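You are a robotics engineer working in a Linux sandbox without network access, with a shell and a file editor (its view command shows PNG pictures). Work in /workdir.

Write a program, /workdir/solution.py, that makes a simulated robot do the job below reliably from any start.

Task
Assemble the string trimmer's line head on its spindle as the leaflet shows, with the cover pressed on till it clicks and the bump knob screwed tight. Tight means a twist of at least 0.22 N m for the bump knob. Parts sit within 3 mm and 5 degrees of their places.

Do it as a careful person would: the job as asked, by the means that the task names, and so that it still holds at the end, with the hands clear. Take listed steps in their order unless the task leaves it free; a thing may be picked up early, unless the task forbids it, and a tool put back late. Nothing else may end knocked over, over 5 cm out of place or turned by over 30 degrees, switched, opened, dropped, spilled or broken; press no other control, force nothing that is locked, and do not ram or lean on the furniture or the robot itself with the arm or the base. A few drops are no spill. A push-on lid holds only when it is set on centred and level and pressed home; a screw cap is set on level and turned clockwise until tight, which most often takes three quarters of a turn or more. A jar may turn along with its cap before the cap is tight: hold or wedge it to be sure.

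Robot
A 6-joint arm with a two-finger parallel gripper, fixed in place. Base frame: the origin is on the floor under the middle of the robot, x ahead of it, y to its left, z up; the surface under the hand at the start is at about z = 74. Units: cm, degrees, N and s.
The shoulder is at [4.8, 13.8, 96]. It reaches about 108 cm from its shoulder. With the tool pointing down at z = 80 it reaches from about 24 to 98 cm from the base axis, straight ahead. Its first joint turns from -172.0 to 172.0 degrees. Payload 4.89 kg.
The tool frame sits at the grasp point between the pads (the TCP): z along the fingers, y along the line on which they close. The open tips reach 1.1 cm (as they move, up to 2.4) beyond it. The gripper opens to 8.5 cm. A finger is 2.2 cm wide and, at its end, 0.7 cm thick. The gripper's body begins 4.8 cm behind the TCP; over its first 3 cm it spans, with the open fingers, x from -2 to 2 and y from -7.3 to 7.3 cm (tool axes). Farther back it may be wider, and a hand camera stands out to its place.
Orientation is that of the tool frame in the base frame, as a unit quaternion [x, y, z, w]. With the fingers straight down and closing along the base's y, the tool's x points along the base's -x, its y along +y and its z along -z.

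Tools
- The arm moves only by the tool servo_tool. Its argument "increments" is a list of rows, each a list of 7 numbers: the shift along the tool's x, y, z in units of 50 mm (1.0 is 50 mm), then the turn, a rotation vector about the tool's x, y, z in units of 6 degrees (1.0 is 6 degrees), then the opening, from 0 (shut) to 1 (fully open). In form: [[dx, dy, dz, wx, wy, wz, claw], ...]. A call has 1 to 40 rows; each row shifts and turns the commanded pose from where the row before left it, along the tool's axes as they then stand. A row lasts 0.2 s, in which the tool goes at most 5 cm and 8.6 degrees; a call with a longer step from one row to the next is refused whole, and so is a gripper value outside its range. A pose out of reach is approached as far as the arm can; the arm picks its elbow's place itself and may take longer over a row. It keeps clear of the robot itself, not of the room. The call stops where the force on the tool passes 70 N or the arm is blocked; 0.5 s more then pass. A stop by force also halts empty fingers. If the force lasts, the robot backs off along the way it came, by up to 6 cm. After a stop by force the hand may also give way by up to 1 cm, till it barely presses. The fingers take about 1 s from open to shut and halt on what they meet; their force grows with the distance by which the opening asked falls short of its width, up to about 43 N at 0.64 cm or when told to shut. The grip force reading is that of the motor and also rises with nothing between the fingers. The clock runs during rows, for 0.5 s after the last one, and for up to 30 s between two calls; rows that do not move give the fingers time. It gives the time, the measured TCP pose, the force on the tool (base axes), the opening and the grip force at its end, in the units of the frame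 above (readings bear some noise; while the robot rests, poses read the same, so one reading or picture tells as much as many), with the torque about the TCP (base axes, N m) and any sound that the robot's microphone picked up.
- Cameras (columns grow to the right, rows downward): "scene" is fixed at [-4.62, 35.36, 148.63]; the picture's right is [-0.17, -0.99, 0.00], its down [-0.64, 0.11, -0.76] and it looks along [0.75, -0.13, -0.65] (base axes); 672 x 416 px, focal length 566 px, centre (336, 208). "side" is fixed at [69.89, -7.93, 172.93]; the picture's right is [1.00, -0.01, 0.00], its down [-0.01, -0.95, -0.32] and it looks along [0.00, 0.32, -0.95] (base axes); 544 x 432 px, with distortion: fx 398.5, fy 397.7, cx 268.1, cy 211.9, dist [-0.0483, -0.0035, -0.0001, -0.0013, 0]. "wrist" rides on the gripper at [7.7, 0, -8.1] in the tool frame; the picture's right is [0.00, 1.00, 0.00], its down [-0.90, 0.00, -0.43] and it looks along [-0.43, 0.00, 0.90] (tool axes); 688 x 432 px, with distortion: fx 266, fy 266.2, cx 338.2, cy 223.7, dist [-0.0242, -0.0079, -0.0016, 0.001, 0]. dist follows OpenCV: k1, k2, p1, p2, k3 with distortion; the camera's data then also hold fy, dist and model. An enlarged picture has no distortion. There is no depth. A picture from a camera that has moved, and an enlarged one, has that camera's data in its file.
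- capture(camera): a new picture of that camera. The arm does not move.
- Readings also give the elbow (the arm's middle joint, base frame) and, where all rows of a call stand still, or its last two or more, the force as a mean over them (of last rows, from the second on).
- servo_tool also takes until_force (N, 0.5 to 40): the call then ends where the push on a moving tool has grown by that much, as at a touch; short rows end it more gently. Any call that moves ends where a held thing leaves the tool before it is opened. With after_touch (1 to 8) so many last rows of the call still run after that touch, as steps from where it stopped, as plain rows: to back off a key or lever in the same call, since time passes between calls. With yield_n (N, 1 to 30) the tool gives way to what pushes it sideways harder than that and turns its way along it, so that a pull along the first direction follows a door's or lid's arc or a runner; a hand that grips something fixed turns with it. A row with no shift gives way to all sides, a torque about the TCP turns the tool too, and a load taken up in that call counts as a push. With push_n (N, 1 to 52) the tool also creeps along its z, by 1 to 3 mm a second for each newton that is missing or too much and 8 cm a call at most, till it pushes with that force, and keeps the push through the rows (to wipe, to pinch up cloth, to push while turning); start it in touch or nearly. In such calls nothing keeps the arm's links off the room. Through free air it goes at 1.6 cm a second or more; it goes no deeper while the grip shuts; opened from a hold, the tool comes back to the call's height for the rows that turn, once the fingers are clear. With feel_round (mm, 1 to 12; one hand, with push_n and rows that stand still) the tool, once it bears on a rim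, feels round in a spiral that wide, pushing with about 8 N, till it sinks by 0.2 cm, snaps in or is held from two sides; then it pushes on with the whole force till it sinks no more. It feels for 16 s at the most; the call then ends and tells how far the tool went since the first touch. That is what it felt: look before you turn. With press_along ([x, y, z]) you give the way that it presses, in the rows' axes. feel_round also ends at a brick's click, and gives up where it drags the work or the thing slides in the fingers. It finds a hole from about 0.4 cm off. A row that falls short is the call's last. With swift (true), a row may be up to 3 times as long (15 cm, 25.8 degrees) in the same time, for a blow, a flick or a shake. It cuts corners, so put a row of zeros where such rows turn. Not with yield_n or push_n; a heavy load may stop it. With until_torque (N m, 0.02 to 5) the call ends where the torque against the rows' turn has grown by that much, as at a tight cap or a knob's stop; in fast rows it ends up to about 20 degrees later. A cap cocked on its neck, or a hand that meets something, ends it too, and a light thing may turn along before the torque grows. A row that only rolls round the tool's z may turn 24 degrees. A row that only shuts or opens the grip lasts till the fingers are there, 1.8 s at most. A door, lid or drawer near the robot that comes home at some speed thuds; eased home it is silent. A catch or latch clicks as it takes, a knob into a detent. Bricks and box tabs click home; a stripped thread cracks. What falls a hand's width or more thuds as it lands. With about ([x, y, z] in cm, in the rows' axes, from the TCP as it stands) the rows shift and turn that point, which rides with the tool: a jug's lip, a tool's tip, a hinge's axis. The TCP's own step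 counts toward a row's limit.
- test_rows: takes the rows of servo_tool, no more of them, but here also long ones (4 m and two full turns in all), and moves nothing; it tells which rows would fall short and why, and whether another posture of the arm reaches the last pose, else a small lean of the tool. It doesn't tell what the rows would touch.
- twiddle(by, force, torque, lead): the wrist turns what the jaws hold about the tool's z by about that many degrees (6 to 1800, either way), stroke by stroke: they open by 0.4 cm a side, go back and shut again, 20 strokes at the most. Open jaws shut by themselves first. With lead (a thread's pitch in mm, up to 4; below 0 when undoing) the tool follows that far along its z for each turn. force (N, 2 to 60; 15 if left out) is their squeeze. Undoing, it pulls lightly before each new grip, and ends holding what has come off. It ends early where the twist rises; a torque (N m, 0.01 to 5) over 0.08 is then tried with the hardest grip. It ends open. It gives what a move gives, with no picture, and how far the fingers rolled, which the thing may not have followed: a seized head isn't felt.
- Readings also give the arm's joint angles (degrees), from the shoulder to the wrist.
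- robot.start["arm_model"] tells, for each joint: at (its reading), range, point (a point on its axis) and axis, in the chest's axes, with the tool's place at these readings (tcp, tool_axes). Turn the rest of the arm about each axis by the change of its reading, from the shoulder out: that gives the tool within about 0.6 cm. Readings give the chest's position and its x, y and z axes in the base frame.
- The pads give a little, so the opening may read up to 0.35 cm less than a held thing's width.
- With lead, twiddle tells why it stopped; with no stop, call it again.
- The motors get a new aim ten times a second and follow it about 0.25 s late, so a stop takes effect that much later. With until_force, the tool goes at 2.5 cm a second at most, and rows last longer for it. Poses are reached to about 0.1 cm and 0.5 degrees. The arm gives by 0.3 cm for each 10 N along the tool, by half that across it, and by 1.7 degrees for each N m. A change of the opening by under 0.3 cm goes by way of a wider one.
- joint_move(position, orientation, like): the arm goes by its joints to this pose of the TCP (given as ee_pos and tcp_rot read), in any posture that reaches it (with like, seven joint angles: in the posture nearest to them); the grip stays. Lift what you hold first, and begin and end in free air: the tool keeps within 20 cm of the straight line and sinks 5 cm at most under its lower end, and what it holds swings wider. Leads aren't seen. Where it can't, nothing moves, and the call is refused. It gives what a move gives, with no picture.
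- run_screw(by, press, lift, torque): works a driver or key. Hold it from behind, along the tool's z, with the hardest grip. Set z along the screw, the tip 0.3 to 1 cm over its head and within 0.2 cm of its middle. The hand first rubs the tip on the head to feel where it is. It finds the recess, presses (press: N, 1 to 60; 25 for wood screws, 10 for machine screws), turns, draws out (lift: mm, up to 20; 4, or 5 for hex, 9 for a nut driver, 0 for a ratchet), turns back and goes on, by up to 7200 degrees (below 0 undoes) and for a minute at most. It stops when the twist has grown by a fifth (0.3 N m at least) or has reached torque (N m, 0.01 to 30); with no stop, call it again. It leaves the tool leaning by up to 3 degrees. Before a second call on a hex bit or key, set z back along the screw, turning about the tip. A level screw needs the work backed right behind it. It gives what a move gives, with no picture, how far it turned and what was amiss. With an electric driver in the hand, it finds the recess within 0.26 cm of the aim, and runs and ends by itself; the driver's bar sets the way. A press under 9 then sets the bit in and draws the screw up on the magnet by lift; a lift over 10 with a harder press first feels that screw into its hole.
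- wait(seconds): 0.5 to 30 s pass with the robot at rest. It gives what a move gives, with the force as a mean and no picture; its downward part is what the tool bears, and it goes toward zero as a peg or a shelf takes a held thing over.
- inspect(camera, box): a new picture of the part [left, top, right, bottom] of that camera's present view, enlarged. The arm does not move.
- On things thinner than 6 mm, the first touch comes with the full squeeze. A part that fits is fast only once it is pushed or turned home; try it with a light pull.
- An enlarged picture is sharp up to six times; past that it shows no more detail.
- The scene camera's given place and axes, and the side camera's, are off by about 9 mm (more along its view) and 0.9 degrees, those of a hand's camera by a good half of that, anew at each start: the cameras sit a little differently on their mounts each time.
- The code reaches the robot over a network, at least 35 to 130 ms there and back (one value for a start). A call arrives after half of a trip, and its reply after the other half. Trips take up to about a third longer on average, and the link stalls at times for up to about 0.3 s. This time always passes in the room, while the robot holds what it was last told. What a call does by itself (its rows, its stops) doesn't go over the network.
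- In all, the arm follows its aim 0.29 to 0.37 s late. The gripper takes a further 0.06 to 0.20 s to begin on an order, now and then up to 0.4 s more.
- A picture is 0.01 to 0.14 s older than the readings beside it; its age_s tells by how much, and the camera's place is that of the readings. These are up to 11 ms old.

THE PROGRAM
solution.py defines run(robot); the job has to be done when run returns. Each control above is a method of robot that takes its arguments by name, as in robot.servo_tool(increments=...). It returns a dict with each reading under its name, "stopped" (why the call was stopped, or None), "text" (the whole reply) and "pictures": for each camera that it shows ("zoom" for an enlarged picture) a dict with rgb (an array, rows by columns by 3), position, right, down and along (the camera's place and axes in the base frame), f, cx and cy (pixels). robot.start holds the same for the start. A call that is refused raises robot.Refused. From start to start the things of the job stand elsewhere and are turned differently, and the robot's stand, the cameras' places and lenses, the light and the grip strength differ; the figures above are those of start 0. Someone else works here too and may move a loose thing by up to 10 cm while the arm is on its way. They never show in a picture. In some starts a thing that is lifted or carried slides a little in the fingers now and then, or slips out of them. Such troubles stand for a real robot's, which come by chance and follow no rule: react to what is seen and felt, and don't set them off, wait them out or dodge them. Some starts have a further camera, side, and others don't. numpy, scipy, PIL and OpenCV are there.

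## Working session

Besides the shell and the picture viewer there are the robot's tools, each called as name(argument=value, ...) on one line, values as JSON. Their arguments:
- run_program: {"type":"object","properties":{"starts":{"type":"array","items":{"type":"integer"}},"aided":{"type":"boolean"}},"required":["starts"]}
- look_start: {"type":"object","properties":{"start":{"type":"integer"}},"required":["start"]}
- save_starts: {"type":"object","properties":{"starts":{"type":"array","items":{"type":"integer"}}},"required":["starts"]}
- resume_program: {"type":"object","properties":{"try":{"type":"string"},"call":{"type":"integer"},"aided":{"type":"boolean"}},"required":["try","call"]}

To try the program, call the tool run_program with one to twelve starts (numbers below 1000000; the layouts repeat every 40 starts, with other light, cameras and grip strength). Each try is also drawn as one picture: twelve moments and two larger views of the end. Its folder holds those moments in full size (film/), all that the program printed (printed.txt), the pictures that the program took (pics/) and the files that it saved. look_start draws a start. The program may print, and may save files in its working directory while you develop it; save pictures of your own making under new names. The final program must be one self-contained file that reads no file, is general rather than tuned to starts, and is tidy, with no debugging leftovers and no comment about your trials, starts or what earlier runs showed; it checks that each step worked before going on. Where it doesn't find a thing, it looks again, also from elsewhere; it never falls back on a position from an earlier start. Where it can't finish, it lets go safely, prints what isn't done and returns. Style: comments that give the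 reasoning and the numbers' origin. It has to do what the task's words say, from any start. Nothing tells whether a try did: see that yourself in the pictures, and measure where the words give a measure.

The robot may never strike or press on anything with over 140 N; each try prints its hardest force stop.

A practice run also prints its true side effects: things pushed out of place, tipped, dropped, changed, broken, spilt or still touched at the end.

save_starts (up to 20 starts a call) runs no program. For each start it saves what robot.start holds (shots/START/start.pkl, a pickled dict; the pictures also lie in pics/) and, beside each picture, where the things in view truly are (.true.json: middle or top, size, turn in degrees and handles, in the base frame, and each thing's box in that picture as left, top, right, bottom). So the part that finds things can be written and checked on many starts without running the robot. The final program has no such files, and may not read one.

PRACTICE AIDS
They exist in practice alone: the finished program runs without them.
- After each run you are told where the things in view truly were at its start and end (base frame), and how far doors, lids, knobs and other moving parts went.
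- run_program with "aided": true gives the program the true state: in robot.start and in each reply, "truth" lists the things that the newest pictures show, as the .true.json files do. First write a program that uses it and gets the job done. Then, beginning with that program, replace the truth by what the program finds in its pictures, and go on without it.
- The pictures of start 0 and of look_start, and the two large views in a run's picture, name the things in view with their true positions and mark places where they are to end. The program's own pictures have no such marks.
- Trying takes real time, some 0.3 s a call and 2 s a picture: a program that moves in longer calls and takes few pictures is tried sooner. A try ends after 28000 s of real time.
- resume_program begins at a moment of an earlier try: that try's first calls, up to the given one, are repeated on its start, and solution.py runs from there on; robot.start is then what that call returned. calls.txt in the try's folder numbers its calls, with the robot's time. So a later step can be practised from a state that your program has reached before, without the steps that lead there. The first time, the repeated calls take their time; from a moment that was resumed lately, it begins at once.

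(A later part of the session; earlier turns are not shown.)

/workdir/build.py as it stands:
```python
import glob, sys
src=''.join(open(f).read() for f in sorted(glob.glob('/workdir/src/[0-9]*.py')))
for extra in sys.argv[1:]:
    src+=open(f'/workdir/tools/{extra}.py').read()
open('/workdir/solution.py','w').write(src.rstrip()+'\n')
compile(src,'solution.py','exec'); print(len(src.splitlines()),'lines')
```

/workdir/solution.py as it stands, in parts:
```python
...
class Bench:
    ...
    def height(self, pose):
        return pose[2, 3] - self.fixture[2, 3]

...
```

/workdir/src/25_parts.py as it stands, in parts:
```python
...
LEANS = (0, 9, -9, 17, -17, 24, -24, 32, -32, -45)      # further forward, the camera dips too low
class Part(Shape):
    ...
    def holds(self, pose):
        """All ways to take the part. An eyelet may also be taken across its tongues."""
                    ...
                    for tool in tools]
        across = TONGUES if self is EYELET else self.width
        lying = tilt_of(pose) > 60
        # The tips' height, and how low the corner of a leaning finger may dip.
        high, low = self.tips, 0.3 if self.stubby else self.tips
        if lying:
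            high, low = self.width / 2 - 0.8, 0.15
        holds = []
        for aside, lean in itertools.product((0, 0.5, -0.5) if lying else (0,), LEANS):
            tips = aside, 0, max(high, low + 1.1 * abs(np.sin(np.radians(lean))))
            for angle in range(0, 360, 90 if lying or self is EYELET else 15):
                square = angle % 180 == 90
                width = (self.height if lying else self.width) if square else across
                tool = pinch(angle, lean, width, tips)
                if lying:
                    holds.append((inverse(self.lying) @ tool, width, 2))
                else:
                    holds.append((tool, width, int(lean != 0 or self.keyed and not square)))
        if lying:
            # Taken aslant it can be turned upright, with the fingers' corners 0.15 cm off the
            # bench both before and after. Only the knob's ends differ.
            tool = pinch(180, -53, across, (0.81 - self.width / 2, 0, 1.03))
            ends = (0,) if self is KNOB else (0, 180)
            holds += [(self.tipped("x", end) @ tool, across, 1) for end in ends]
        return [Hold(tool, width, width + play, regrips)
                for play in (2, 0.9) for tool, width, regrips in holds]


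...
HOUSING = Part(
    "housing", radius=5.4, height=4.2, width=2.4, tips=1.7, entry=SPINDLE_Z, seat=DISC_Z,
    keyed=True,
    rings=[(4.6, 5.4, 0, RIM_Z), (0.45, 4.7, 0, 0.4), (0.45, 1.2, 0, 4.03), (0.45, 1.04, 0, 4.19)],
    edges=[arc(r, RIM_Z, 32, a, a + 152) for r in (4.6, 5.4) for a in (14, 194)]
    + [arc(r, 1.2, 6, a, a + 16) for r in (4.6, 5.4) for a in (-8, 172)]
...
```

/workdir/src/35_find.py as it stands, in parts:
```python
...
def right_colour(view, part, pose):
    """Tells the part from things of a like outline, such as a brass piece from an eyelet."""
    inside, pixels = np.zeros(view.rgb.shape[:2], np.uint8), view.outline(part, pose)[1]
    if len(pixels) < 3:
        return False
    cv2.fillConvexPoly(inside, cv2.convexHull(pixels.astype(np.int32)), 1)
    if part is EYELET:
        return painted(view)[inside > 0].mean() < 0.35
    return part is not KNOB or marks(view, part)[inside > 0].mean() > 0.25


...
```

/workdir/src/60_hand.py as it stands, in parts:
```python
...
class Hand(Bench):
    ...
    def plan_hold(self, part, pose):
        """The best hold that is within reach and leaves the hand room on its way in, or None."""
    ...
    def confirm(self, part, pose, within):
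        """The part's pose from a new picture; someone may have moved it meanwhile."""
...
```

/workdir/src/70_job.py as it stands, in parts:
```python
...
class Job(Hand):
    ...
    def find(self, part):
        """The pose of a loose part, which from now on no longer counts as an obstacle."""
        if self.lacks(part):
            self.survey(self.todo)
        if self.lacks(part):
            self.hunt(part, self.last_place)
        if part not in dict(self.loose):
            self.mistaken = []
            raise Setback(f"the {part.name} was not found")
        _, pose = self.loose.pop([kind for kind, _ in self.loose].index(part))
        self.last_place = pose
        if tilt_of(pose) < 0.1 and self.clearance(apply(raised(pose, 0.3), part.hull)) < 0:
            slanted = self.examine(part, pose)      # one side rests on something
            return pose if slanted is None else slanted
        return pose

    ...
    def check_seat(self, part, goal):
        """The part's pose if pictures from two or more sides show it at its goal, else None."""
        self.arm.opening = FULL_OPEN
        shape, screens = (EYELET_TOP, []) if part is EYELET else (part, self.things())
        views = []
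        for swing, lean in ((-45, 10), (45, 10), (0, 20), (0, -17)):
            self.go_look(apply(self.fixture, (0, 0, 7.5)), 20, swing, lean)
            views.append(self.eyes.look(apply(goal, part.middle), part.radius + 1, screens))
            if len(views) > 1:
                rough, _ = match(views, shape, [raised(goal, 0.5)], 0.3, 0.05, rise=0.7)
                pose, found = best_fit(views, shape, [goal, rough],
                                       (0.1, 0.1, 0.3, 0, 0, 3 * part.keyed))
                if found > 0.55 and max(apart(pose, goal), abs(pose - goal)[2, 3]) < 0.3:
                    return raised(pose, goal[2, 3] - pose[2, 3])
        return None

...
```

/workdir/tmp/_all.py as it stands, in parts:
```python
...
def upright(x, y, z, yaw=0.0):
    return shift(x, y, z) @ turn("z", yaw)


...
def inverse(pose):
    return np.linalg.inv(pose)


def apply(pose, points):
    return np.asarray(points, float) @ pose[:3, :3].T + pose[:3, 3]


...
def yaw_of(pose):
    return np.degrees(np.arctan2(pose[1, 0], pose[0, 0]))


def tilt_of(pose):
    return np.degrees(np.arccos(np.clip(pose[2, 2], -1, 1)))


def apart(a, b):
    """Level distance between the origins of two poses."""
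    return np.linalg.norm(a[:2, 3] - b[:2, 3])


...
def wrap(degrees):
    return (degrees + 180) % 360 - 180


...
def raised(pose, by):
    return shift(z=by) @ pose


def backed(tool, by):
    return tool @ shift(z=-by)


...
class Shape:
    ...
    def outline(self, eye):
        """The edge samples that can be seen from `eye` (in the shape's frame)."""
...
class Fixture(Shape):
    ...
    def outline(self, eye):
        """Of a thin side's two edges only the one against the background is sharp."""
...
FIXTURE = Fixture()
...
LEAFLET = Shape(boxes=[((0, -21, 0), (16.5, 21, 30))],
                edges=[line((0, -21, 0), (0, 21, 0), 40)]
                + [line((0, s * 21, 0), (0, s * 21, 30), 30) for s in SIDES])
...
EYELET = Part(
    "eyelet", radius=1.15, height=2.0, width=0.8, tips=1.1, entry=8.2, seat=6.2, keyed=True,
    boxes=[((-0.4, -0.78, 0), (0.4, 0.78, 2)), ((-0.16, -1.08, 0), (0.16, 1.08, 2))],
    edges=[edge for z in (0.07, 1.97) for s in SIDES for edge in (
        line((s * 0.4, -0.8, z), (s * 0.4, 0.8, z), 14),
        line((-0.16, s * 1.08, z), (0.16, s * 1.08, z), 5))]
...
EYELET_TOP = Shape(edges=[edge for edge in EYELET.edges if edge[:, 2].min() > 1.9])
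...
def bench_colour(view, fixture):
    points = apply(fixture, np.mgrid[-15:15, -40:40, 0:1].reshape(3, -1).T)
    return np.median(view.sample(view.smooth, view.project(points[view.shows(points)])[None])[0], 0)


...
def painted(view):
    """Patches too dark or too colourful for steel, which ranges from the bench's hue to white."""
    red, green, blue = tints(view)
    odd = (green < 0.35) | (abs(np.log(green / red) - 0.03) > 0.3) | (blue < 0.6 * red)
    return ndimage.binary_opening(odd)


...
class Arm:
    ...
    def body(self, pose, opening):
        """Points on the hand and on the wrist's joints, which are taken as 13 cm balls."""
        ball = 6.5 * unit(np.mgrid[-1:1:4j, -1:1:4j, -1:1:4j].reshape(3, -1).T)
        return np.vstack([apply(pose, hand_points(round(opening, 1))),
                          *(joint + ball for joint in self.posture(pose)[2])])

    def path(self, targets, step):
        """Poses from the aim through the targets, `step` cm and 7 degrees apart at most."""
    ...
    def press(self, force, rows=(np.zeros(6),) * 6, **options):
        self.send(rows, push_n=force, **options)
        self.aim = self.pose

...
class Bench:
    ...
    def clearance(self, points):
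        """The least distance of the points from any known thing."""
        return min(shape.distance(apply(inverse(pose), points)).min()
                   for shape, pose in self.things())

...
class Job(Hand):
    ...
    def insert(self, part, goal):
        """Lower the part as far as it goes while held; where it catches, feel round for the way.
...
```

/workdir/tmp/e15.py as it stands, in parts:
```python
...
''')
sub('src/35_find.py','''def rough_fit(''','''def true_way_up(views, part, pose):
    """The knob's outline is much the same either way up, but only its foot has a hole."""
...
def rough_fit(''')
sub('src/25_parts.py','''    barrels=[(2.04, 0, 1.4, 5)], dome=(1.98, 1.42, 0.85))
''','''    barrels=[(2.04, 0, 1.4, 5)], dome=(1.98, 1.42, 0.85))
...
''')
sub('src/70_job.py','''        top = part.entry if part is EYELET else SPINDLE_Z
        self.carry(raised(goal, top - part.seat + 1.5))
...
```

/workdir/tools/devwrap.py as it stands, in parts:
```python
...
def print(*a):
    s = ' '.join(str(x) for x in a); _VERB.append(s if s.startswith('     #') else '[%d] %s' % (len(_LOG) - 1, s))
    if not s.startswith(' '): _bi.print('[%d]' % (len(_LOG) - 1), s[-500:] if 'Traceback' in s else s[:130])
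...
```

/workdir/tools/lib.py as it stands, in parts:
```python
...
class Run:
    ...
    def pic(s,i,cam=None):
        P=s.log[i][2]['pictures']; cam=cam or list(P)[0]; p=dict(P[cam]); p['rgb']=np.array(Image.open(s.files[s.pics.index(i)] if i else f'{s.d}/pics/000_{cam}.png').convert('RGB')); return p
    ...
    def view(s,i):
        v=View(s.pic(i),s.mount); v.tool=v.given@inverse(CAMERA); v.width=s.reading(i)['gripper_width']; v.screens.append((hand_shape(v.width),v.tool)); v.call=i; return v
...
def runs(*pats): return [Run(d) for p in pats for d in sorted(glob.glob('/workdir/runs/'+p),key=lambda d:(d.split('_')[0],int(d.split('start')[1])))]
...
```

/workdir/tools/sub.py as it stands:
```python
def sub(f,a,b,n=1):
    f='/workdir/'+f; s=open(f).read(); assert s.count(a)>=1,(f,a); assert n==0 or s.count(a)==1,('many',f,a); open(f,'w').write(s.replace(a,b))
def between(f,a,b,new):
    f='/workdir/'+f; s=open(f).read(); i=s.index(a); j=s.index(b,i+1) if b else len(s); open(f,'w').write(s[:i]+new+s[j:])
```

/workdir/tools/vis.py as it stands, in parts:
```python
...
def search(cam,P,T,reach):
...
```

resume_program(try="037_start121", call=212, aided=true)

```text
start 121: the program ran to its end; ended at 634 s after 66 calls; force stops 0; side effects: none; picture: runs/040_start121/film.png
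truly, at the start (base frame, cm): line head housing middle [54.8, 46.6, 76.1], turned 44.0 degrees; line eyelet middle [51.9, 26.8, 75.0], turned 121.0 degrees; line eyelet middle [36.1, 43.3, 75.0], turned 43.0 degrees; feed spring middle [85.1, 35.6, 74.7], turned -28.0 degrees; wound line spool middle [86.8, 18.9, 76.0], turned 41.0 degrees; spool cover middle [105.6, 11.2, 75.0], turned 33.0 degrees; bump knob middle [75.3, 4.9, 75.1], turned 69.0 degrees
truly, at the end (base frame, cm): line head housing middle [68.5, 27.6, 81.1], turned -45.0 degrees; line eyelet middle [65.0, 31.1, 81.2], turned 134.0 degrees; line eyelet middle [72.1, 24.0, 81.2], turned -46.0 degrees; feed spring middle [68.5, 27.6, 80.1], turned -28.0 degrees; wound line spool middle [68.5, 27.5, 81.8], turned 40.0 degrees; spool cover middle [68.5, 27.6, 82.6], turned 48.0 degrees; bump knob middle [68.6, 27.6, 84.9], turned 30.0 degrees; leaflet middle [90.4, 53.0, 87.3], turned -42.0 degrees
truly, parts that move: left bar clamp sliding jaw slides from 200 (shut) to -100 (open) mm: -0 at the start, -0 to -0 on the way, -0 at the end
[40] examine knob [ 0.  -0.  10.9] t0 -> [-0.   0.  11.7] t0 [0.87, 0.9, 0.2, 0.97, 0.74, 0.85]
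[64] The line head is assembled, with the cover latched and the knob tight.
[65] cpu 20.1 calls 66 time 634.3
```

resume_program(try="037_start128", call=111, aided=true)

```text
start 128: the program ran to its end; ended at 251 s after 41 calls; force stops 0; side effects: none; picture: runs/041_start128/film.png
truly, at the start (base frame, cm): line head housing middle [59.3, 43.3, 76.1], turned 67.0 degrees; line eyelet middle [46.7, 50.6, 75.0], turned -96.0 degrees; line eyelet middle [43.4, 47.0, 75.0], turned -162.0 degrees; feed spring middle [77.0, 20.7, 74.7], turned -150.0 degrees; wound line spool middle [83.0, 12.9, 76.0], turned -124.0 degrees; spool cover middle [60.4, 19.7, 75.0], turned 136.0 degrees; bump knob middle [88.0, 29.8, 75.1], turned -63.0 degrees
truly, at the end (base frame, cm): line head housing middle [68.6, 27.6, 81.1], turned 135.0 degrees; line eyelet middle [62.9, 9.6, 74.4], turned 177.0 degrees; line eyelet middle [65.1, 31.2, 81.2], turned 135.0 degrees; feed spring middle [68.6, 27.7, 80.1], turned -90.0 degrees; wound line spool middle [83.0, 12.9, 76.0], turned -124.0 degrees; spool cover middle [60.4, 19.7, 75.0], turned 136.0 degrees; bump knob middle [88.0, 29.8, 75.1], turned -63.0 degrees
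[39] The line head is assembled, with the cover latched and the knob tight.
[40] cpu 14.4 calls 41 time 250.9
```

```bash
cd /workdir && cat > tmp/t.py <<'EOF'
import sys; sys.path.insert(0,'/workdir/tools')
from lib import *
import re
D={}
for f in sorted(glob.glob('/workdir/runs/03[2-7]*/verbose.txt')):
    for l in open(f):
        m=re.search(r'seat (\w+) \[.*\] ([\d.]+) (\w+)',l)
        if m: D.setdefault((m[1],m[3]),[]).append(float(m[2]))
for k,v in sorted(D.items()): print(k,len(v),sorted(v)[:4],max(v))
out=[]
for r in runs('03[2367]_*'):
    fur=[e for e in r.ev if e['kind']=='leaflet'][0]['furniture']; things=list(zip((FIXTURE,LEAFLET),fur))
    full=[i for i in r.pics if r.log[i][0]=='inspect' and r.log[i][1]['box']==[0,0,688,432]]
    ev=[e for e in r.ev if e['kind']=='refine' and 'check_seat' in e['where'] and e['shape']=='shape' and len(e['calls'])==2]
    for c in sorted({e['calls'][0] for e in ev}):
        v=r.view([i for i in full if i<c][-1]); v.screens+=things; bc=bench_colour(v,r.fix)
        e=max((e for e in ev if e['calls'][0]==c),key=lambda e:e['score']); s=[]
        for k in e['calls']:
            v=r.view(k); v.bench_colour=bc
            inside=np.zeros(v.rgb.shape[:2],np.uint8); cv2.fillConvexPoly(inside,cv2.convexHull(v.outline(EYELET_TOP,e['pose'])[1].astype(np.int32)),1)
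            s.append(round(float(painted(v)[inside>0].mean()),2))
        out.append((min(s),max(s),round(float(e['score']),2)))
print(len(out),sorted(out)[-12:])
EOF
python tmp/t.py | head -30
```

```text
('cover', 'True') 28 [0.81, 0.81, 0.83, 0.84] 0.95
('eyelet', 'False') 4 [0.43, 0.45, 0.49, 0.52] 0.52
('eyelet', 'True') 58 [0.73, 0.73, 0.73, 0.74] 1.0
('housing', 'False') 1 [0.68] 0.68
('housing', 'True') 30 [0.9, 0.91, 0.92, 0.92] 0.97
('knob', 'True') 24 [0.72, 0.73, 0.73, 0.73] 0.84
('spool', 'True') 28 [0.79, 0.82, 0.85, 0.85] 0.96
('spring', 'True') 28 [0.8, 0.84, 0.84, 0.85] 0.96
58 [(0.08, 0.1, 0.86), (0.09, 0.09, 0.79), (0.09, 0.09, 0.86), (0.1, 0.1, 0.73), (0.1, 0.1, 0.8), (0.1, 0.11, 0.81), (0.1, 0.11, 0.85), (0.11, 0.11, 0.76), (0.16, 1.0, 0.43), (0.19, 0.99, 0.45), (0.21, 1.0, 0.49), (0.22, 0.99, 0.52)]
```

```bash
cd /workdir && cat > tmp/e17.py <<'EOF'
import sys; sys.path.insert(0,'/workdir/tools')
from sub import *
sub('src/35_find.py','''    if part is EYELET:
        return painted(view)[inside''','''    if part in (EYELET, EYELET_TOP):
        return painted(view)[inside''')
sub('src/70_job.py','''                if found > 0.55 and max(apart(pose, goal), abs(pose - goal)[2, 3]) < 0.3:
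''','''                # An empty slot has half of an eyelet's edges, but not its colour.
                there = found > 0.58 and all(right_colour(view, shape, pose) for view in views)
                if there and max(apart(pose, goal), abs(pose - goal)[2, 3]) < 0.3:
''')
EOF
python tmp/e17.py; echo "
_DROP.update(p=0.45, lo=0.3, hi=0.95)" > tools/mid.py; python build.py devwrap dropper mid
```

```text
1622 lines
```

run_program(starts=[128,130,131,132,133,134], aided=true)

```text
start 128: the program ran to its end; ended at 899 s after 420 calls; force stops 0; side effects: none; picture: runs/042_start128/film.png
truly, at the start (base frame, cm): line head housing middle [59.3, 43.3, 76.1], turned 67.0 degrees; line eyelet middle [46.7, 50.6, 75.0], turned -96.0 degrees; line eyelet middle [43.4, 47.0, 75.0], turned -162.0 degrees; feed spring middle [77.0, 20.7, 74.7], turned -150.0 degrees; wound line spool middle [83.0, 12.9, 76.0], turned -124.0 degrees; spool cover middle [60.4, 19.7, 75.0], turned 136.0 degrees; bump knob middle [88.0, 29.8, 75.1], turned -63.0 degrees
truly, at the end (base frame, cm): line head housing middle [68.6, 27.5, 81.1], turned 136.0 degrees; line eyelet middle [72.2, 24.0, 81.2], turned -43.0 degrees; line eyelet middle [65.1, 31.0, 81.2], turned 135.0 degrees; feed spring middle [68.6, 27.6, 80.1], turned 150.0 degrees; wound line spool middle [68.5, 27.5, 81.8], turned -121.0 degrees; spool cover middle [68.6, 27.5, 82.6], turned 136.0 degrees; bump knob middle [68.6, 27.6, 84.9], turned 158.0 degrees
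truly, parts that move: left bar clamp release button slides from 0 (shut) to 5 (open) mm: -0 at the start, -0 to -0 on the way, -0 at the end; left bar clamp sliding jaw slides from 200 (shut) to -100 (open) mm: -0 at the start, -0 to -0 on the way, -0 at the end
[99] DROP eyelet 12 25 [([0.3, 13.3, 1.1], 0)]
[99] Trying again: the part slipped out of the fingers
[178] DROP spool 5 17 [([-0.2, -16.0, 2.1], 0)]
[178] Trying again: the part slipped out of the fingers
[246] DROP knob 8 17 [([8.6, -13.0, 1.2], 180)]
[246] Trying again: the part slipped out of the fingers
[301] examine knob [  9.2 -12.4   0.3] t180 -> [  8.6 -12.9   1.2] t179 [0.76, 0.89, 0.96, 0.96, 0.7, 0.86]
[311] Trying again: the part slipped out of the fingers
[356] examine knob [  6.3 -14.    0.3] t180 -> [  6.  -14.2   1.1] t179 [0.8, 0.89, 0.95, 0.97, 0.7, 0.84]
[419] The line head is assembled, with the cover latched and the knob tight.
[420] cpu 91.3 calls 421 time 898.8

start 130: the program ran to its end; ended at 800 s after 374 calls; force stops 0; side effects: none; picture: runs/042_start130/film.png
truly, at the start (base frame, cm): line head housing middle [4.8, 72.9, 76.1], turned 61.0 degrees; line eyelet middle [31.1, 80.8, 75.0], turned -176.0 degrees; line eyelet middle [1.5, 59.3, 75.0], turned 86.0 degrees; feed spring middle [10.1, 59.1, 74.7], turned -104.0 degrees; wound line spool middle [50.7, 51.7, 76.0], turned -135.0 degrees; spool cover middle [54.8, 75.2, 75.0], turned 106.0 degrees; bump knob middle [18.1, 63.5, 75.1], turned -94.0 degrees; throttle cable guide middle [-16.4, 57.1, 74.9], turned 5.0 degrees; stop switch middle [-24.3, 58.4, 74.9], turned -30.0 degrees; vibration damper middle [-17.5, 65.5, 74.9], turned 0.0 degrees; vibration damper middle [-24.5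, 65.5, 74.9], turned 0.0 degrees; handle thumb screw middle [-16.8, 75.0, 76.3], turned 0.0 degrees
truly, at the end (base frame, cm): line head housing middle [29.0, 63.0, 81.1], turned -1.0 degrees; line eyelet middle [33.9, 63.0, 81.2], turned 180.0 degrees; line eyelet middle [24.0, 63.1, 81.2], turned 0.0 degrees; feed spring middle [29.0, 63.1, 80.1], turned 44.0 degrees; wound line spool middle [29.0, 63.1, 81.8], turned -136.0 degrees; spool cover middle [29.0, 63.0, 82.6], turned 140.0 degrees; bump knob middle [29.0, 63.0, 84.9], turned -45.0 degrees; leaflet middle [28.6, 95.5, 87.3], turned -3.0 degrees
[51] DROP housing 16 20 [([1.5, 0.1, 13.0], 12)]
[59] Trying again: the housing is not seen in its place
[84] examine housing [-9.6 -1.8  2.1] t0 -> [-9.3 -1.4  2.5] t5 [0.67, 0.66, 0.82, 0.78, 0.95, 0.88]
[137] DROP eyelet 10 18 [([-1.2, 13.4, 1.1], 0)]
[137] Trying again: the part slipped out of the fingers
[205] DROP spring 9 17 [([-4.5, 12.0, 0.8], 180)]
[205] Trying again: the part slipped out of the fingers
[264] Trying again: the cover is not where it was seen
[307] DROP cover 16 24 [([2.2, -13.6, 1.1], 0)]
[307] Trying again: the part slipped out of the fingers
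[373] The line head is assembled, with the cover latched and the knob tight.
[374] cpu 71.1 calls 375 time 799.6

start 131: the program ran to its end; ended at 1652 s after 793 calls; force stops 0; side effects: none; picture: runs/042_start131/film.png
truly, at the start (base frame, cm): line head housing middle [11.4, 66.0, 76.1], turned 125.0 degrees; line eyelet middle [-11.0, 46.3, 75.0], turned -61.0 degrees; line eyelet middle [21.8, 51.4, 75.0], turned -39.0 degrees; feed spring middle [-6.9, 53.4, 74.7], turned -15.0 degrees; wound line spool middle [53.7, 49.6, 76.0], turned -111.0 degrees; spool cover middle [60.1, 69.1, 75.0], turned 3.0 degrees; bump knob middle [41.7, 44.5, 75.1], turned 129.0 degrees; throttle cable guide middle [-16.4, 52.1, 74.9], turned 5.0 degrees; vibration damper middle [-17.5, 60.5, 74.9], turned 0.0 degrees; stop switch middle [-24.3, 53.4, 74.9], turned -30.0 degrees
truly, at the end (base frame, cm): line head housing middle [29.0, 58.0, 81.1], turned 180.0 degrees; line eyelet middle [34.0, 58.0, 81.2], turned 0.0 degrees; line eyelet middle [24.1, 58.0, 81.2], turned 0.0 degrees; feed spring middle [29.0, 58.0, 80.1], turned -15.0 degrees; wound line spool middle [45.0, 47.8, 76.7], turned -158.0 degrees; spool cover middle [60.1, 69.1, 75.0], turned 3.0 degrees; bump knob middle [41.7, 44.4, 75.1], turned 128.0 degrees; leaflet middle [18.0, 85.4, 87.3], turned 0.0 degrees
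[46] Trying again: the housing is not where it was seen
[78] DROP housing 6 21 [([7.7, 19.2, 2.2], 0)]
[78] Trying again: the part slipped out of the fingers
[176] Trying again: the part slipped out of the fingers
[229] DROP spool 17 20 [([-10.1, -16.0, 2.8], 143)]
[237] Trying again: the spool is not seen in its place
[283] Trying again: the spool is not where it was seen
[385] examine spool [-10.2 -16.    9. ] t30 -> [-10.8 -16.9   4.2] t36 [0.37, 0.39, 0.36, 0.39, 0.47]
[387] Trying again: the spool is not where it was seen
[489] examine spool [-10.2 -15.9   9. ] t30 -> [-10.8 -16.9   4.2] t37 [0.36, 0.4, 0.39, 0.35, 0.46]
[491] Trying again: the spool is not where it was seen
[745] Trying again: the spool was not found
[791] Gave up: the spool is not where it was seen. Not done: spool, cover, knob.
[793] cpu 444.0 calls 794 time 1651.5

start 132: the program ran to its end; ended at 1321 s after 729 calls; force stops 0; side effects: none; picture: runs/042_start132/film.png
truly, at the start (base frame, cm): line head housing middle [46.5, 59.7, 76.1], turned 90.0 degrees; line eyelet middle [69.7, 49.8, 75.0], turned 165.0 degrees; line eyelet middle [52.6, 48.7, 75.0], turned 170.0 degrees; feed spring middle [63.1, 49.2, 74.7], turned 30.0 degrees; wound line spool middle [101.5, 20.5, 76.0], turned -112.0 degrees; spool cover middle [89.1, 36.5, 75.0], turned 77.0 degrees; bump knob middle [79.4, 24.0, 75.1], turned -31.0 degrees; throttle cable guide middle [35.8, 66.1, 74.9], turned -40.0 degrees
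truly, at the end (base frame, cm): line head housing middle [72.1, 38.1, 81.1], turned 135.0 degrees; line eyelet middle [75.7, 34.6, 81.2], turned -45.0 degrees; line eyelet middle [68.6, 41.6, 81.2], turned 134.0 degrees; feed spring middle [72.2, 38.1, 80.1], turned 29.0 degrees; wound line spool middle [72.2, 38.1, 81.8], turned -124.0 degrees; spool cover middle [72.1, 38.1, 82.6], turned 77.0 degrees; bump knob middle [72.1, 38.2, 84.9], turned -61.0 degrees
truly, parts that move: left bar clamp release button slides from 0 (shut) to 5 (open) mm: -0 at the start, -0 to -0 on the way, -0 at the end; left bar clamp sliding jaw slides from 200 (shut) to -100 (open) mm: -0 at the start, -0 to -0 on the way, -0 at the end
[59] DROP housing 7 23 [([-0.6, 23.9, 3.2], 11)]
[59] Trying again: the part slipped out of the fingers
[136] examine housing [-0.5 23.9  2.1] t0 -> [-0.6 23.9  3.1] t11 [0.6, 0.64, 0.81, 0.81, 0.89, 0.84]
[174] DROP eyelet 7 11 [([-9.3, 12.6, 0.5], 90), ([-6.4, 21.2, 1.1], 0)]
[183] Trying again: the eyelet is not seen in its place
[281] examine eyelet [-9.2 12.5  0.4] t90 -> [-9.3 12.6  0.4] t89 [0.69, 0.72, 0.96, 0.78, 0.79, 0.77]
[399] DROP spool 10 20 [([1.2, -13.3, 2.6], 7)]
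[399] Trying again: the part slipped out of the fingers
[419] examine spool [  1.1 -13.5   2. ] t0 -> [  1.2 -13.3   2.5] t7 [0.85, 0.87, 0.95, 0.92, 0.89]
[472] DROP cover 15 19 [([-0.3, -0.3, 9.9], 13)]
[472] Trying again: the part slipped out of the fingers
[544] examine cover [-0.   0.3  9. ] t10 -> [-0.1 -0.2  9.6] t9 [0.62, 0.63, 0.5, 0.5, 0.67]
[555] Trying again: the fingers missed the cover
[600] examine cover [ 0.  -0.   8.6] t0 -> [0.  0.1 8.7] t0 [0.64, 0.64, 0.76, 0.84, 0.77]
[610] examine cover [0.  0.1 8.7] t0 -> [0.1 0.1 7.9] t20 [0.63, 0.62, 0.57, 0.44, 0.51]
[612] Trying again: the cover is not where it was seen
[657] examine cover [ 0.  -0.   8.6] t0 -> [-0.   0.1  8.7] t0 [0.64, 0.64, 0.74, 0.87, 0.76]
[691] DROP knob 6 16 [([-10.4, -14.0, 1.2], 0)]
[691] Trying again: the part slipped out of the fingers
[728] The line head is assembled, with the cover latched and the knob tight.
[729] cpu 235.0 calls 730 time 1320.8

start 133: the program ran to its end; ended at 1455 s after 973 calls; force stops 0; side effects: none; picture: runs/042_start133/film.png
truly, at the start (base frame, cm): line head housing middle [65.2, 49.5, 76.1], turned -156.0 degrees; line eyelet middle [52.7, 57.3, 75.0], turned -88.0 degrees; line eyelet middle [40.8, 53.7, 75.0], turned -99.0 degrees; feed spring middle [57.0, 26.9, 74.7], turned 48.0 degrees; wound line spool middle [93.6, 14.6, 76.0], turned 165.0 degrees; spool cover middle [84.8, 28.1, 75.0], turned 179.0 degrees; bump knob middle [49.4, 36.7, 75.1], turned -9.0 degrees
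truly, at the end (base frame, cm): line head housing middle [68.6, 34.6, 81.1], turned 135.0 degrees; line eyelet middle [65.1, 38.1, 81.2], turned -46.0 degrees; line eyelet middle [70.8, 32.1, 80.4], turned -47.0 degrees; feed spring middle [57.0, 26.9, 74.7], turned 48.0 degrees; wound line spool middle [93.6, 14.6, 76.0], turned 165.0 degrees; spool cover middle [84.8, 28.1, 75.0], turned 179.0 degrees; bump knob middle [49.4, 36.7, 75.1], turned -9.0 degrees; leaflet middle [95.3, 49.8, 87.3], turned -48.0 degrees
truly, parts that move: left bar clamp release button slides from 0 (shut) to 5 (open) mm: -0 at the start, -0 to -0 on the way, -0 at the end; left bar clamp sliding jaw slides from 200 (shut) to -100 (open) mm: -0 at the start, -0 to -0 on the way, -0 at the end
[98] DROP eyelet 21 24 [([-0.1, -3.4, 6.5], 0)]
[107] Trying again: the eyelet is not seen in its place
[279] examine eyelet [-0.2 -3.3  6.5] t0 -> [-0.2 -3.4  6.4] t0 [0.53, 0.66, 0.95, 0.72, 0.87, 0.73]
[279] Trying again: the hand cannot get at the eyelet
[439] examine eyelet [-0.2 -3.4  6.5] t0 -> [-0.2 -3.3  6.4] t0 [0.53, 0.67, 0.98, 0.74, 0.88, 0.75]
[439] Trying again: the hand cannot get at the eyelet
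[604] examine eyelet [-0.2 -3.3  6.5] t0 -> [-0.2 -3.3  6.4] t0 [0.55, 0.67, 0.97, 0.74, 0.89, 0.74]
[604] Trying again: the hand cannot get at the eyelet
[786] examine eyelet [-0.2 -3.3  6.5] t0 -> [-0.2 -3.3  6.4] t0 [0.53, 0.69, 0.97, 0.72, 0.85, 0.74]
[786] Trying again: the hand cannot get at the eyelet
[972] examine eyelet [-0.2 -3.3  6.5] t0 -> [-0.2 -3.3  6.4] t1 [0.53, 0.68, 0.98, 0.73, 0.81, 0.74]
[972] Gave up: the hand cannot get at the eyelet. Not done: eyelet, spring, spool, cover, knob.
[973] cpu 565.2 calls 974 time 1455.2

start 134: the program ran to its end; ended at 778 s after 363 calls; force stops 0; side effects: none; picture: runs/042_start134/film.png
truly, at the start (base frame, cm): line head housing middle [60.3, 4.6, 76.1], turned 105.0 degrees; line eyelet middle [64.9, 14.2, 75.0], turned -31.0 degrees; line eyelet middle [51.7, -14.6, 75.0], turned -35.0 degrees; feed spring middle [49.3, -1.9, 74.7], turned 22.0 degrees; wound line spool middle [58.1, -43.2, 76.0], turned 28.0 degrees; spool cover middle [64.0, -25.3, 75.0], turned 33.0 degrees; bump knob middle [83.4, -38.0, 75.1], turned 8.0 degrees
truly, at the end (base frame, cm): line head housing middle [57.9, -9.0, 81.1], turned 90.0 degrees; line eyelet middle [58.0, -4.1, 81.2], turned -90.0 degrees; line eyelet middle [57.9, -14.0, 81.2], turned -90.0 degrees; feed spring middle [58.0, -9.0, 80.1], turned 8.0 degrees; wound line spool middle [58.0, -9.1, 81.8], turned 27.0 degrees; spool cover middle [57.9, -9.0, 82.6], turned 68.0 degrees; bump knob middle [58.0, -9.0, 84.9], turned -80.0 degrees; leaflet middle [87.0, -11.0, 87.3], turned -88.0 degrees
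[69] DROP housing 12 15 [([0.1, 0.0, 7.6], 0)]
[77] Trying again: the housing is not seen in its place
[157] examine housing [0.  0.  7.1] t0 -> [0.  0.  7.6] t0 [0.64, 0.63, 0.81, 0.81, 0.94, 0.85]
[167] examine housing [0.  0.  7.6] t0 -> [ 0.  -0.   7.6] t0 [0.64, 0.63, 0.8, 0.81, 0.9, 0.84]
[217] examine eyelet [-6.3 -5.6  1. ] t0 -> [-6.3 -5.7  1. ] t2 [0.68, 0.69, 0.97, 0.75, 0.82, 0.76]
[252] DROP spring 11 14 [([0.1, -0.1, 6.1], 0)]
[271] DROP spool 22 24 [([0.1, 0.0, 7.8], 0)]
[287] DROP cover 7 16 [([4.1, -12.2, 1.4], 4)]
[287] Trying again: the part slipped out of the fingers
[311] examine cover [  4.  -12.3   1. ] t0 -> [  4.  -12.2   1.4] t4 [0.74, 0.74, 0.85, 0.86, 0.75]
[362] The line head is assembled, with the cover latched and the knob tight.
[363] cpu 102.0 calls 364 time 777.4
```

```bash
cd /workdir && cat > tools/t_hold.py <<'EOF'
import sys, time; sys.path.insert(0,'/workdir/tools')
from lib import *
r=Run('042_start133')
class R: start=dict(r.log[0][2])
R.start['pictures']={'wrist':r.pic(0,'wrist')}
j=Job(R); j.fixture=r.fix
fur=[e for e in r.ev if e['kind']=='leaflet'][0]['furniture']
j.furniture=list(zip((FIXTURE,LEAFLET),fur)); j.mounted=[(HOUSING,r.fix@upright(0,0,5,90))]
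rng=np.random.default_rng(0)
print('case', j.plan_hold(EYELET,r.fix@upright(-0.2,-3.35,5.4,88)) is not None)
for name,rest in (('standing',np.eye(4)),('lying',EYELET.lying)):
    n=ok=0; t=time.time()
    while n<25:
        p=r.fix@upright(*rng.uniform(-4.5,4.5,2),5.42,rng.uniform(0,360))@rest
        if j.clearance(apply(p,EYELET.core))<0.03 or np.linalg.norm(apply(inverse(r.fix)@p,EYELET.middle)[:2])>4.3: continue
        n+=1; ok+=j.plan_hold(EYELET,p) is not None
    print(name,ok,n,round((time.time()-t)/n,2))
t=time.time(); h=j.plan_hold(EYELET,r.fix@upright(0,20,0,30)); print(h.width,h.regrips,round(time.time()-t,2))
EOF
python tools/t_hold.py; cat > tmp/e18.py <<'EOF'
import sys; sys.path.insert(0,'/workdir/tools')
from sub import *
sub('src/25_parts.py','''        for aside, lean in itertools.product((0, 0.5, -0.5) if lying else (0,), LEANS):
''','''        boxy = lying or self is EYELET      # in a tight spot, it may be taken with the pads' edge
        for aside, lean in itertools.product((0, 0.5, -0.5, 1, -1) if boxy else (0,), LEANS):
''')
sub('src/25_parts.py','90 if lying or self is EYELET else 15','90 if boxy else 15')
sub('src/25_parts.py','''                    holds.append((tool, width, int(lean != 0 or self.keyed and not square)))
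''','''                    proper = aside == lean == 0 and (square or not self.keyed)
                    holds.append((tool, width, 0 if proper else 1))
''')
sub('src/25_parts.py','for play in (2, 0.9) for','for play in (2, 0.9, 0.5) for')
EOF
python tmp/e18.py; python tools/t_hold.py
```

```text
case False
standing 4 25 2.35
lying 4 25 7.87
0.8 0 0.11
Still running in the background as job /tmp/bash_jobs.1000/851c04cd9419 (pid 7337).
```

```bash
cd /workdir && kill -- -$(cat /tmp/bash_jobs.1000/851c04cd9419/pid); cat > tmp/e19.py <<'EOF'
import sys; sys.path.insert(0,'/workdir/tools')
from sub import *
between('src/60_hand.py','    def plan_hold(self','    def confirm(self','''    def room_for(self, tool, hold):
        """The least gap that the hand keeps on its way in to a hold; 0 if it cannot get there."""
        way = [tool, backed(tool, 2)] + [raised(backed(tool, 5), up) for up in range(0, 12, 2)]
        room = np.inf if all(map(self.arm.reaches, way[:4])) else 0
        for at, opening in itertools.product(way, (hold.opening, hold.width)):
            points = self.arm.body(at, opening)
            room = room and min(room, self.clearance(points))
            if room < 0.15 or points[:, 2].min() < self.fixture[2, 3]:
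                return 0
        return room

    def plan_hold(self, part, pose):
        """The best hold, or None: wide open, upright, with no regrip and over 1 cm of room."""
        best, best_merit = None, -np.inf
        for hold in part.holds(pose):
            tool = pose @ hold.tool
            lean, swing = 180 - tilt_of(tool), wrap(yaw_of(tool) + 180 - yaw_of(self.fixture))
            merit = 0.6 * (hold.opening - hold.width) - 1.5 * hold.regrips
            merit -= lean / 30 + abs(swing) / 300
            room = self.room_for(tool, hold) if merit > best_merit and lean < 60 else 0
            merit -= max(0, 1.2 - room) + 4 * max(0, 0.4 - room)
            if room and merit > best_merit:
                best, best_merit = hold, merit
        return best

''')
EOF
python tmp/e19.py; sed -i 's/while n<25/while n<12/' tools/t_hold.py; OMP_NUM_THREADS=1 timeout 300 python tools/t_hold.py
```

```text
case True
standing 2 12 1.35
lying 3 12 1.37
0.8 0 0.11
```

```bash
cd /workdir && python tools/mkresume.py 042_start133:99 && python build.py devwrap resume
```

```text
1621 lines
```

resume_program(try="042_start133", call=99, aided=true)

```text
start 133: the program ran to its end; ended at 536 s after 230 calls; force stops 0; side effects: none; picture: runs/043_start133/film.png
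truly, at the start (base frame, cm): line head housing middle [65.2, 49.5, 76.1], turned -156.0 degrees; line eyelet middle [52.7, 57.3, 75.0], turned -88.0 degrees; line eyelet middle [40.8, 53.7, 75.0], turned -99.0 degrees; feed spring middle [57.0, 26.9, 74.7], turned 48.0 degrees; wound line spool middle [93.6, 14.6, 76.0], turned 165.0 degrees; spool cover middle [84.8, 28.1, 75.0], turned 179.0 degrees; bump knob middle [49.4, 36.7, 75.1], turned -9.0 degrees
truly, at the end (base frame, cm): line head housing middle [68.5, 34.7, 81.1], turned 135.0 degrees; line eyelet middle [65.0, 38.2, 81.2], turned -46.0 degrees; line eyelet middle [72.1, 31.2, 81.2], turned -45.0 degrees; feed spring middle [57.0, 26.9, 74.7], turned 48.0 degrees; wound line spool middle [93.6, 14.6, 76.0], turned 165.0 degrees; spool cover middle [84.8, 28.1, 75.0], turned 179.0 degrees; bump knob middle [49.4, 36.7, 75.1], turned -9.0 degrees; leaflet middle [95.3, 49.8, 87.3], turned -48.0 degrees
truly, parts that move: left bar clamp release button slides from 0 (shut) to 5 (open) mm: -0 at the start, -0 to -0 on the way, -0 at the end; left bar clamp sliding jaw slides from 200 (shut) to -100 (open) mm: -0 at the start, -0 to -0 on the way, -0 at the end
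[190] examine eyelet [-0.2 -3.1  9. ] t0 -> [-0.2 -3.3  6.4] t0 [0.41, 0.66, 0.96, 0.72, 0.84, 0.74]
[228] The line head is assembled, with the cover latched and the knob tight.
[229] cpu 126.6 calls 230 time 535.7
```

```bash
cd /workdir && cat > tmp/e20.py <<'EOF'
import sys; sys.path.insert(0,'/workdir/tools')
from sub import *
sub('src/70_job.py','''        if tilt_of(pose) < 0.1 and self.clearance(apply(raised(pose, 0.3), part.hull)) < 0:
''','''        taken_as_flat = tilt_of(pose) < 0.1 and self.height(pose) < 0.1
        if taken_as_flat and self.clearance(apply(raised(pose, 0.3), part.hull)) < 0:
''')
EOF
python tmp/e20.py; cat > build.py <<'EOF'
import glob, sys
src='\n\n\n'.join(open(f).read().strip('\n') for f in sorted(glob.glob('/workdir/src/[0-9]*.py')))+'\n'
for extra in sys.argv[1:]:
    src+=open(f'/workdir/tools/{extra}.py').read()
open('/workdir/solution.py','w').write(src.rstrip()+'\n')
compile(src,'solution.py','exec'); print(len(src.splitlines()),'lines')
EOF
python build.py; awk 'length>100{print FILENAME": "FNR}' solution.py; python -m pyflakes solution.py 2>&1 | head -3; python - <<'EOF'
import re,ast
s=open('/workdir/solution.py').read(); t=ast.parse(s)
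names=[n.name for n in ast.walk(t) if isinstance(n,(ast.FunctionDef,ast.ClassDef))]+[x.id for n in t.body if isinstance(n,ast.Assign) for x in ast.walk(n.targets[0]) if isinstance(x,ast.Name)]
print('unused',[n for n in set(names) if len(re.findall(r'\b'+n+r'\b',s))<2])
attrs=set(re.findall(r'self\.(\w+)',s)); print('attrs once',[a for a in attrs if len(re.findall(r'\b'+a+r'\b',s))<2])
print(re.findall(r'.*(?:open\(|trial|debug|truth|earlier run).*',s))
EOF
sed -n '/^# -* job/,$p' solution.py
```

```text
1499 lines
python3.13: No module named pyflakes
unused ['run']
attrs once []
[]
# --------------------------------------------------------------------- job

MOST_TRIES = 6      # for one part


class Job(Hand):
    def __init__(self, robot):
        super().__init__(robot)
        self.todo = [HOUSING, EYELET, EYELET, SPRING, SPOOL, COVER, KNOB]
        self.last_place = None      # where the part in work was last known to be

    def lacks(self, part):
        return [kind for kind, _ in self.loose].count(part) < self.todo.count(part)

    def find(self, part):
        """The pose of a loose part, which from now on no longer counts as an obstacle."""
        if self.lacks(part):
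            self.survey(self.todo)
        if self.lacks(part):
            self.hunt(part, self.last_place)
        if part not in dict(self.loose):
            self.mistaken = []
            raise Setback(f"the {part.name} was not found")
        _, pose = self.loose.pop([kind for kind, _ in self.loose].index(part))
        self.last_place = pose
        taken_as_flat = tilt_of(pose) < 0.1 and self.height(pose) < 0.1
        if taken_as_flat and self.clearance(apply(raised(pose, 0.3), part.hull)) < 0:
            slanted = self.examine(part, pose)      # one side rests on something
            return pose if slanted is None else slanted
        return pose

    def fetch(self, part):
        """Take the part up properly, if need be by way of a better place on the bench."""
        for _ in range(4):
            self.pick(part, self.find(part))
            if not self.hold.regrips:
                return
            self.set_down()
        raise Setback(f"the {part.name} cannot be held properly")

    def goal(self, part):
        """Where the held part belongs; for an eyelet, the nearest empty slot."""
        if part is not EYELET:
            on_pins = self.fixture @ upright(0, 0, part.seat, 90)
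            return self.facing(on_pins, 180 if part.keyed else 1)
        housing, latest = self.mounted[0][1], self.mounted[-1][1]
        slots = [housing @ shift(side * SLOT_RADIUS, 0, part.seat - DISC_Z) for side in SIDES]
        empty = [slot for slot in slots if apart(slot, latest) > 1]
        return self.facing(min(empty, key=lambda slot: apart(slot, self.arm.pose)), 180)

    def insert(self, part, goal):
        """Lower the part as far as it goes while held; where it catches, feel round for the way.

        An eyelet slides the last stretch by itself, as the fingers would meet the rim. The
        cover may come to rest on its catches, and the knob does on the thread's start.
        """
        short = {EYELET: 1.3, COVER: 0.2, KNOB: 0.88}.get(part, 0.17)
        high = part.entry - part.seat
        self.arm.lower(self.tool_for(raised(goal, high + 0.35)))
        for attempt in range(10):
            if attempt % 2:
                self.arm.press(8, feel_round=3)
            else:       # line it up out of contact, as it may have shifted in the fingers
                self.arm.settle(self.tool_for(raised(goal, high + 0.35)))
                self.arm.lower(self.tool_for(raised(goal, short - 0.4)), step=0.2)
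            high = self.height(self.watch_hold()) - part.seat
            if high < short:
                return
        raise Setback(f"the {part.name} would not go in")

    def latch(self):
        """Press the cover home. It clicks at about 5 N, so it often has by now."""
        for force in (20, 35):
            self.arm.press(force)
            if "snap" in self.arm.heard:
                return
        raise Setback("the cover did not click on")

    def screw(self, goal):
        """Turn the knob down its M8 x 1.25 thread, about six turns, to well over 0.22 N m."""
        arm = self.arm
        arm.press(8, [[0, 0, 0, 0, 0, 1.4]] * 14)       # a third of a turn starts the thread
        for _ in range(8):
            arm.note(self.robot.twiddle(by=600, force=30, torque=0.35, lead=1.25))
            arm.aim, arm.opening, self.part = arm.pose, arm.width, None
            if arm.width < KNOB.width:      # the fingers end 0.8 cm wider than what they held
                raise Slipped()
            if "rose to the torque" in str(arm.reply["stopped"]):
                return
            grip = apply(goal, (0, 0, 0.6 + tip_reach(KNOB.width)))
            arm.settle(shift(*grip) @ fingers_down(yaw_of(arm.pose) + 180), 0.1)
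        raise Setback("the knob did not get tight")

    def check_seat(self, part, goal):
        """The part's pose if pictures from two or more sides show it at its goal, else None."""
        self.arm.opening = FULL_OPEN
        shape, screens = (EYELET_TOP, []) if part is EYELET else (part, self.things())
        views = []
        for swing, lean in ((-45, 10), (45, 10), (0, 20), (0, -17)):
            self.go_look(apply(self.fixture, (0, 0, 7.5)), 20, swing, lean)
            views.append(self.eyes.look(apply(goal, part.middle), part.radius + 1, screens))
            if len(views) > 1:
                rough, _ = match(views, shape, [raised(goal, 0.5)], 0.3, 0.05, rise=0.7)
                pose, found = best_fit(views, shape, [goal, rough],
                                       (0.1, 0.1, 0.3, 0, 0, 3 * part.keyed))
                # An empty slot has half of an eyelet's edges, but not its colour.
                there = found > 0.58 and all(right_colour(view, shape, pose) for view in views)
                if there and max(apart(pose, goal), abs(pose - goal)[2, 3]) < 0.3:
                    return raised(pose, goal[2, 3] - pose[2, 3])
        return None

    def mount(self, part, goal):
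        if not self.on_thread():
            top = part.entry if part is EYELET else SPINDLE_Z
            self.carry(raised(goal, top - part.seat + 1.5))
            self.insert(part, goal)
        if part is COVER:
            self.latch()
        if part is KNOB:
            self.screw(goal)
        self.release()

    def fit(self, part):
        self.fetch(part)
        goal, self.arm.heard = self.goal(part), ""
        try:
            self.mount(part, goal)
        except Slipped:
            # From right over its place it may have dropped in, which the check will show.
            needs_hand = part is KNOB or part is COVER and "snap" not in self.arm.heard
            if needs_hand or apart(self.arm.pose, goal) > 4:
                raise
            self.recover()
        self.last_place = goal
        pose = self.check_seat(part, goal)
        if pose is None:
            raise Setback(f"the {part.name} is not seen in its place")
        self.mounted.append((part, pose))

    def recover(self):
        """Free the hand after a setback."""
        if self.holding():
            return self.set_down()
        if self.part:
            self.part, self.last_place = None, self.arm.pose
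        if self.height(self.arm.pose) < 16:
            self.arm.move(backed(self.arm.pose, 4), step=1.5)

    def assemble(self):
        self.find_fixture()
        self.find_leaflet()
        self.last_place, setbacks = self.fixture, 0
        while self.todo:
            try:
                if setbacks:
                    self.recover()
                self.fit(self.todo[0])
                self.todo.pop(0)
                setbacks = 0
            except Exception as why:        # also a refused call, or a fit with nothing to go on
                setbacks += 1
                if setbacks == MOST_TRIES:
                    raise
                print(f"Trying again: {why}")

    def withdraw(self):
        """Put down what is still held and take the hand well clear."""
        for _ in range(3 * (self.fixture is not None)):
            with contextlib.suppress(Setback, self.robot.Refused):
                self.recover()
                return self.go_look(self.fixture[:3, 3], 42)


def run(robot):
    job = Job(robot)
    try:
        job.assemble()
        print("The line head is assembled, with the cover latched and the knob tight.")
    except Exception as why:        # whatever went wrong, the hand still has to be freed
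        print(f"Gave up: {why}. Not done: {', '.join(part.name for part in job.todo)}.")
    job.withdraw()
```

```bash
cd /workdir && cat > tmp/e21.py <<'EOF'
import sys; sys.path.insert(0,'/workdir/tools')
from sub import *
sub('src/70_job.py','''        arm.press(8, [[0, 0, 0, 0, 0, 1.4]] * 14)       # a third of a turn starts the thread
''','''        arm.press(8, [[0, 0, 0, 0, 0, 1.4]] * 14, until_torque=0.3)     # 1/3 turn starts the thread
''')
EOF
python tmp/e21.py; grep -h "twidd" runs/03[2-6]*/verbose.txt runs/04*/verbose.txt | sed 's/.* w \([0-9.]*\) .*/\1/' | sort -n | sed -n '1,3p;$p'; grep -h "rose to" runs/042_start134/verbose.txt | cut -c1-330; python build.py devwrap
```

```text
6.05
6.05
6.06
6.21
     #356 t763 twidd {'by': 600, 'force': 30, 'torque': 0.35, 'lead': 1.25} [58.02, -9.03, 86.58] F [-0.6, -0.1, 0.0] w 6.1 {'stopped': 'the twist at the wrist rose to the torque asked for', 'mean force': [0.16, -0.11, 0.02], 'fingers rolled': 260.0, 'strokes': 4}
1597 lines
```

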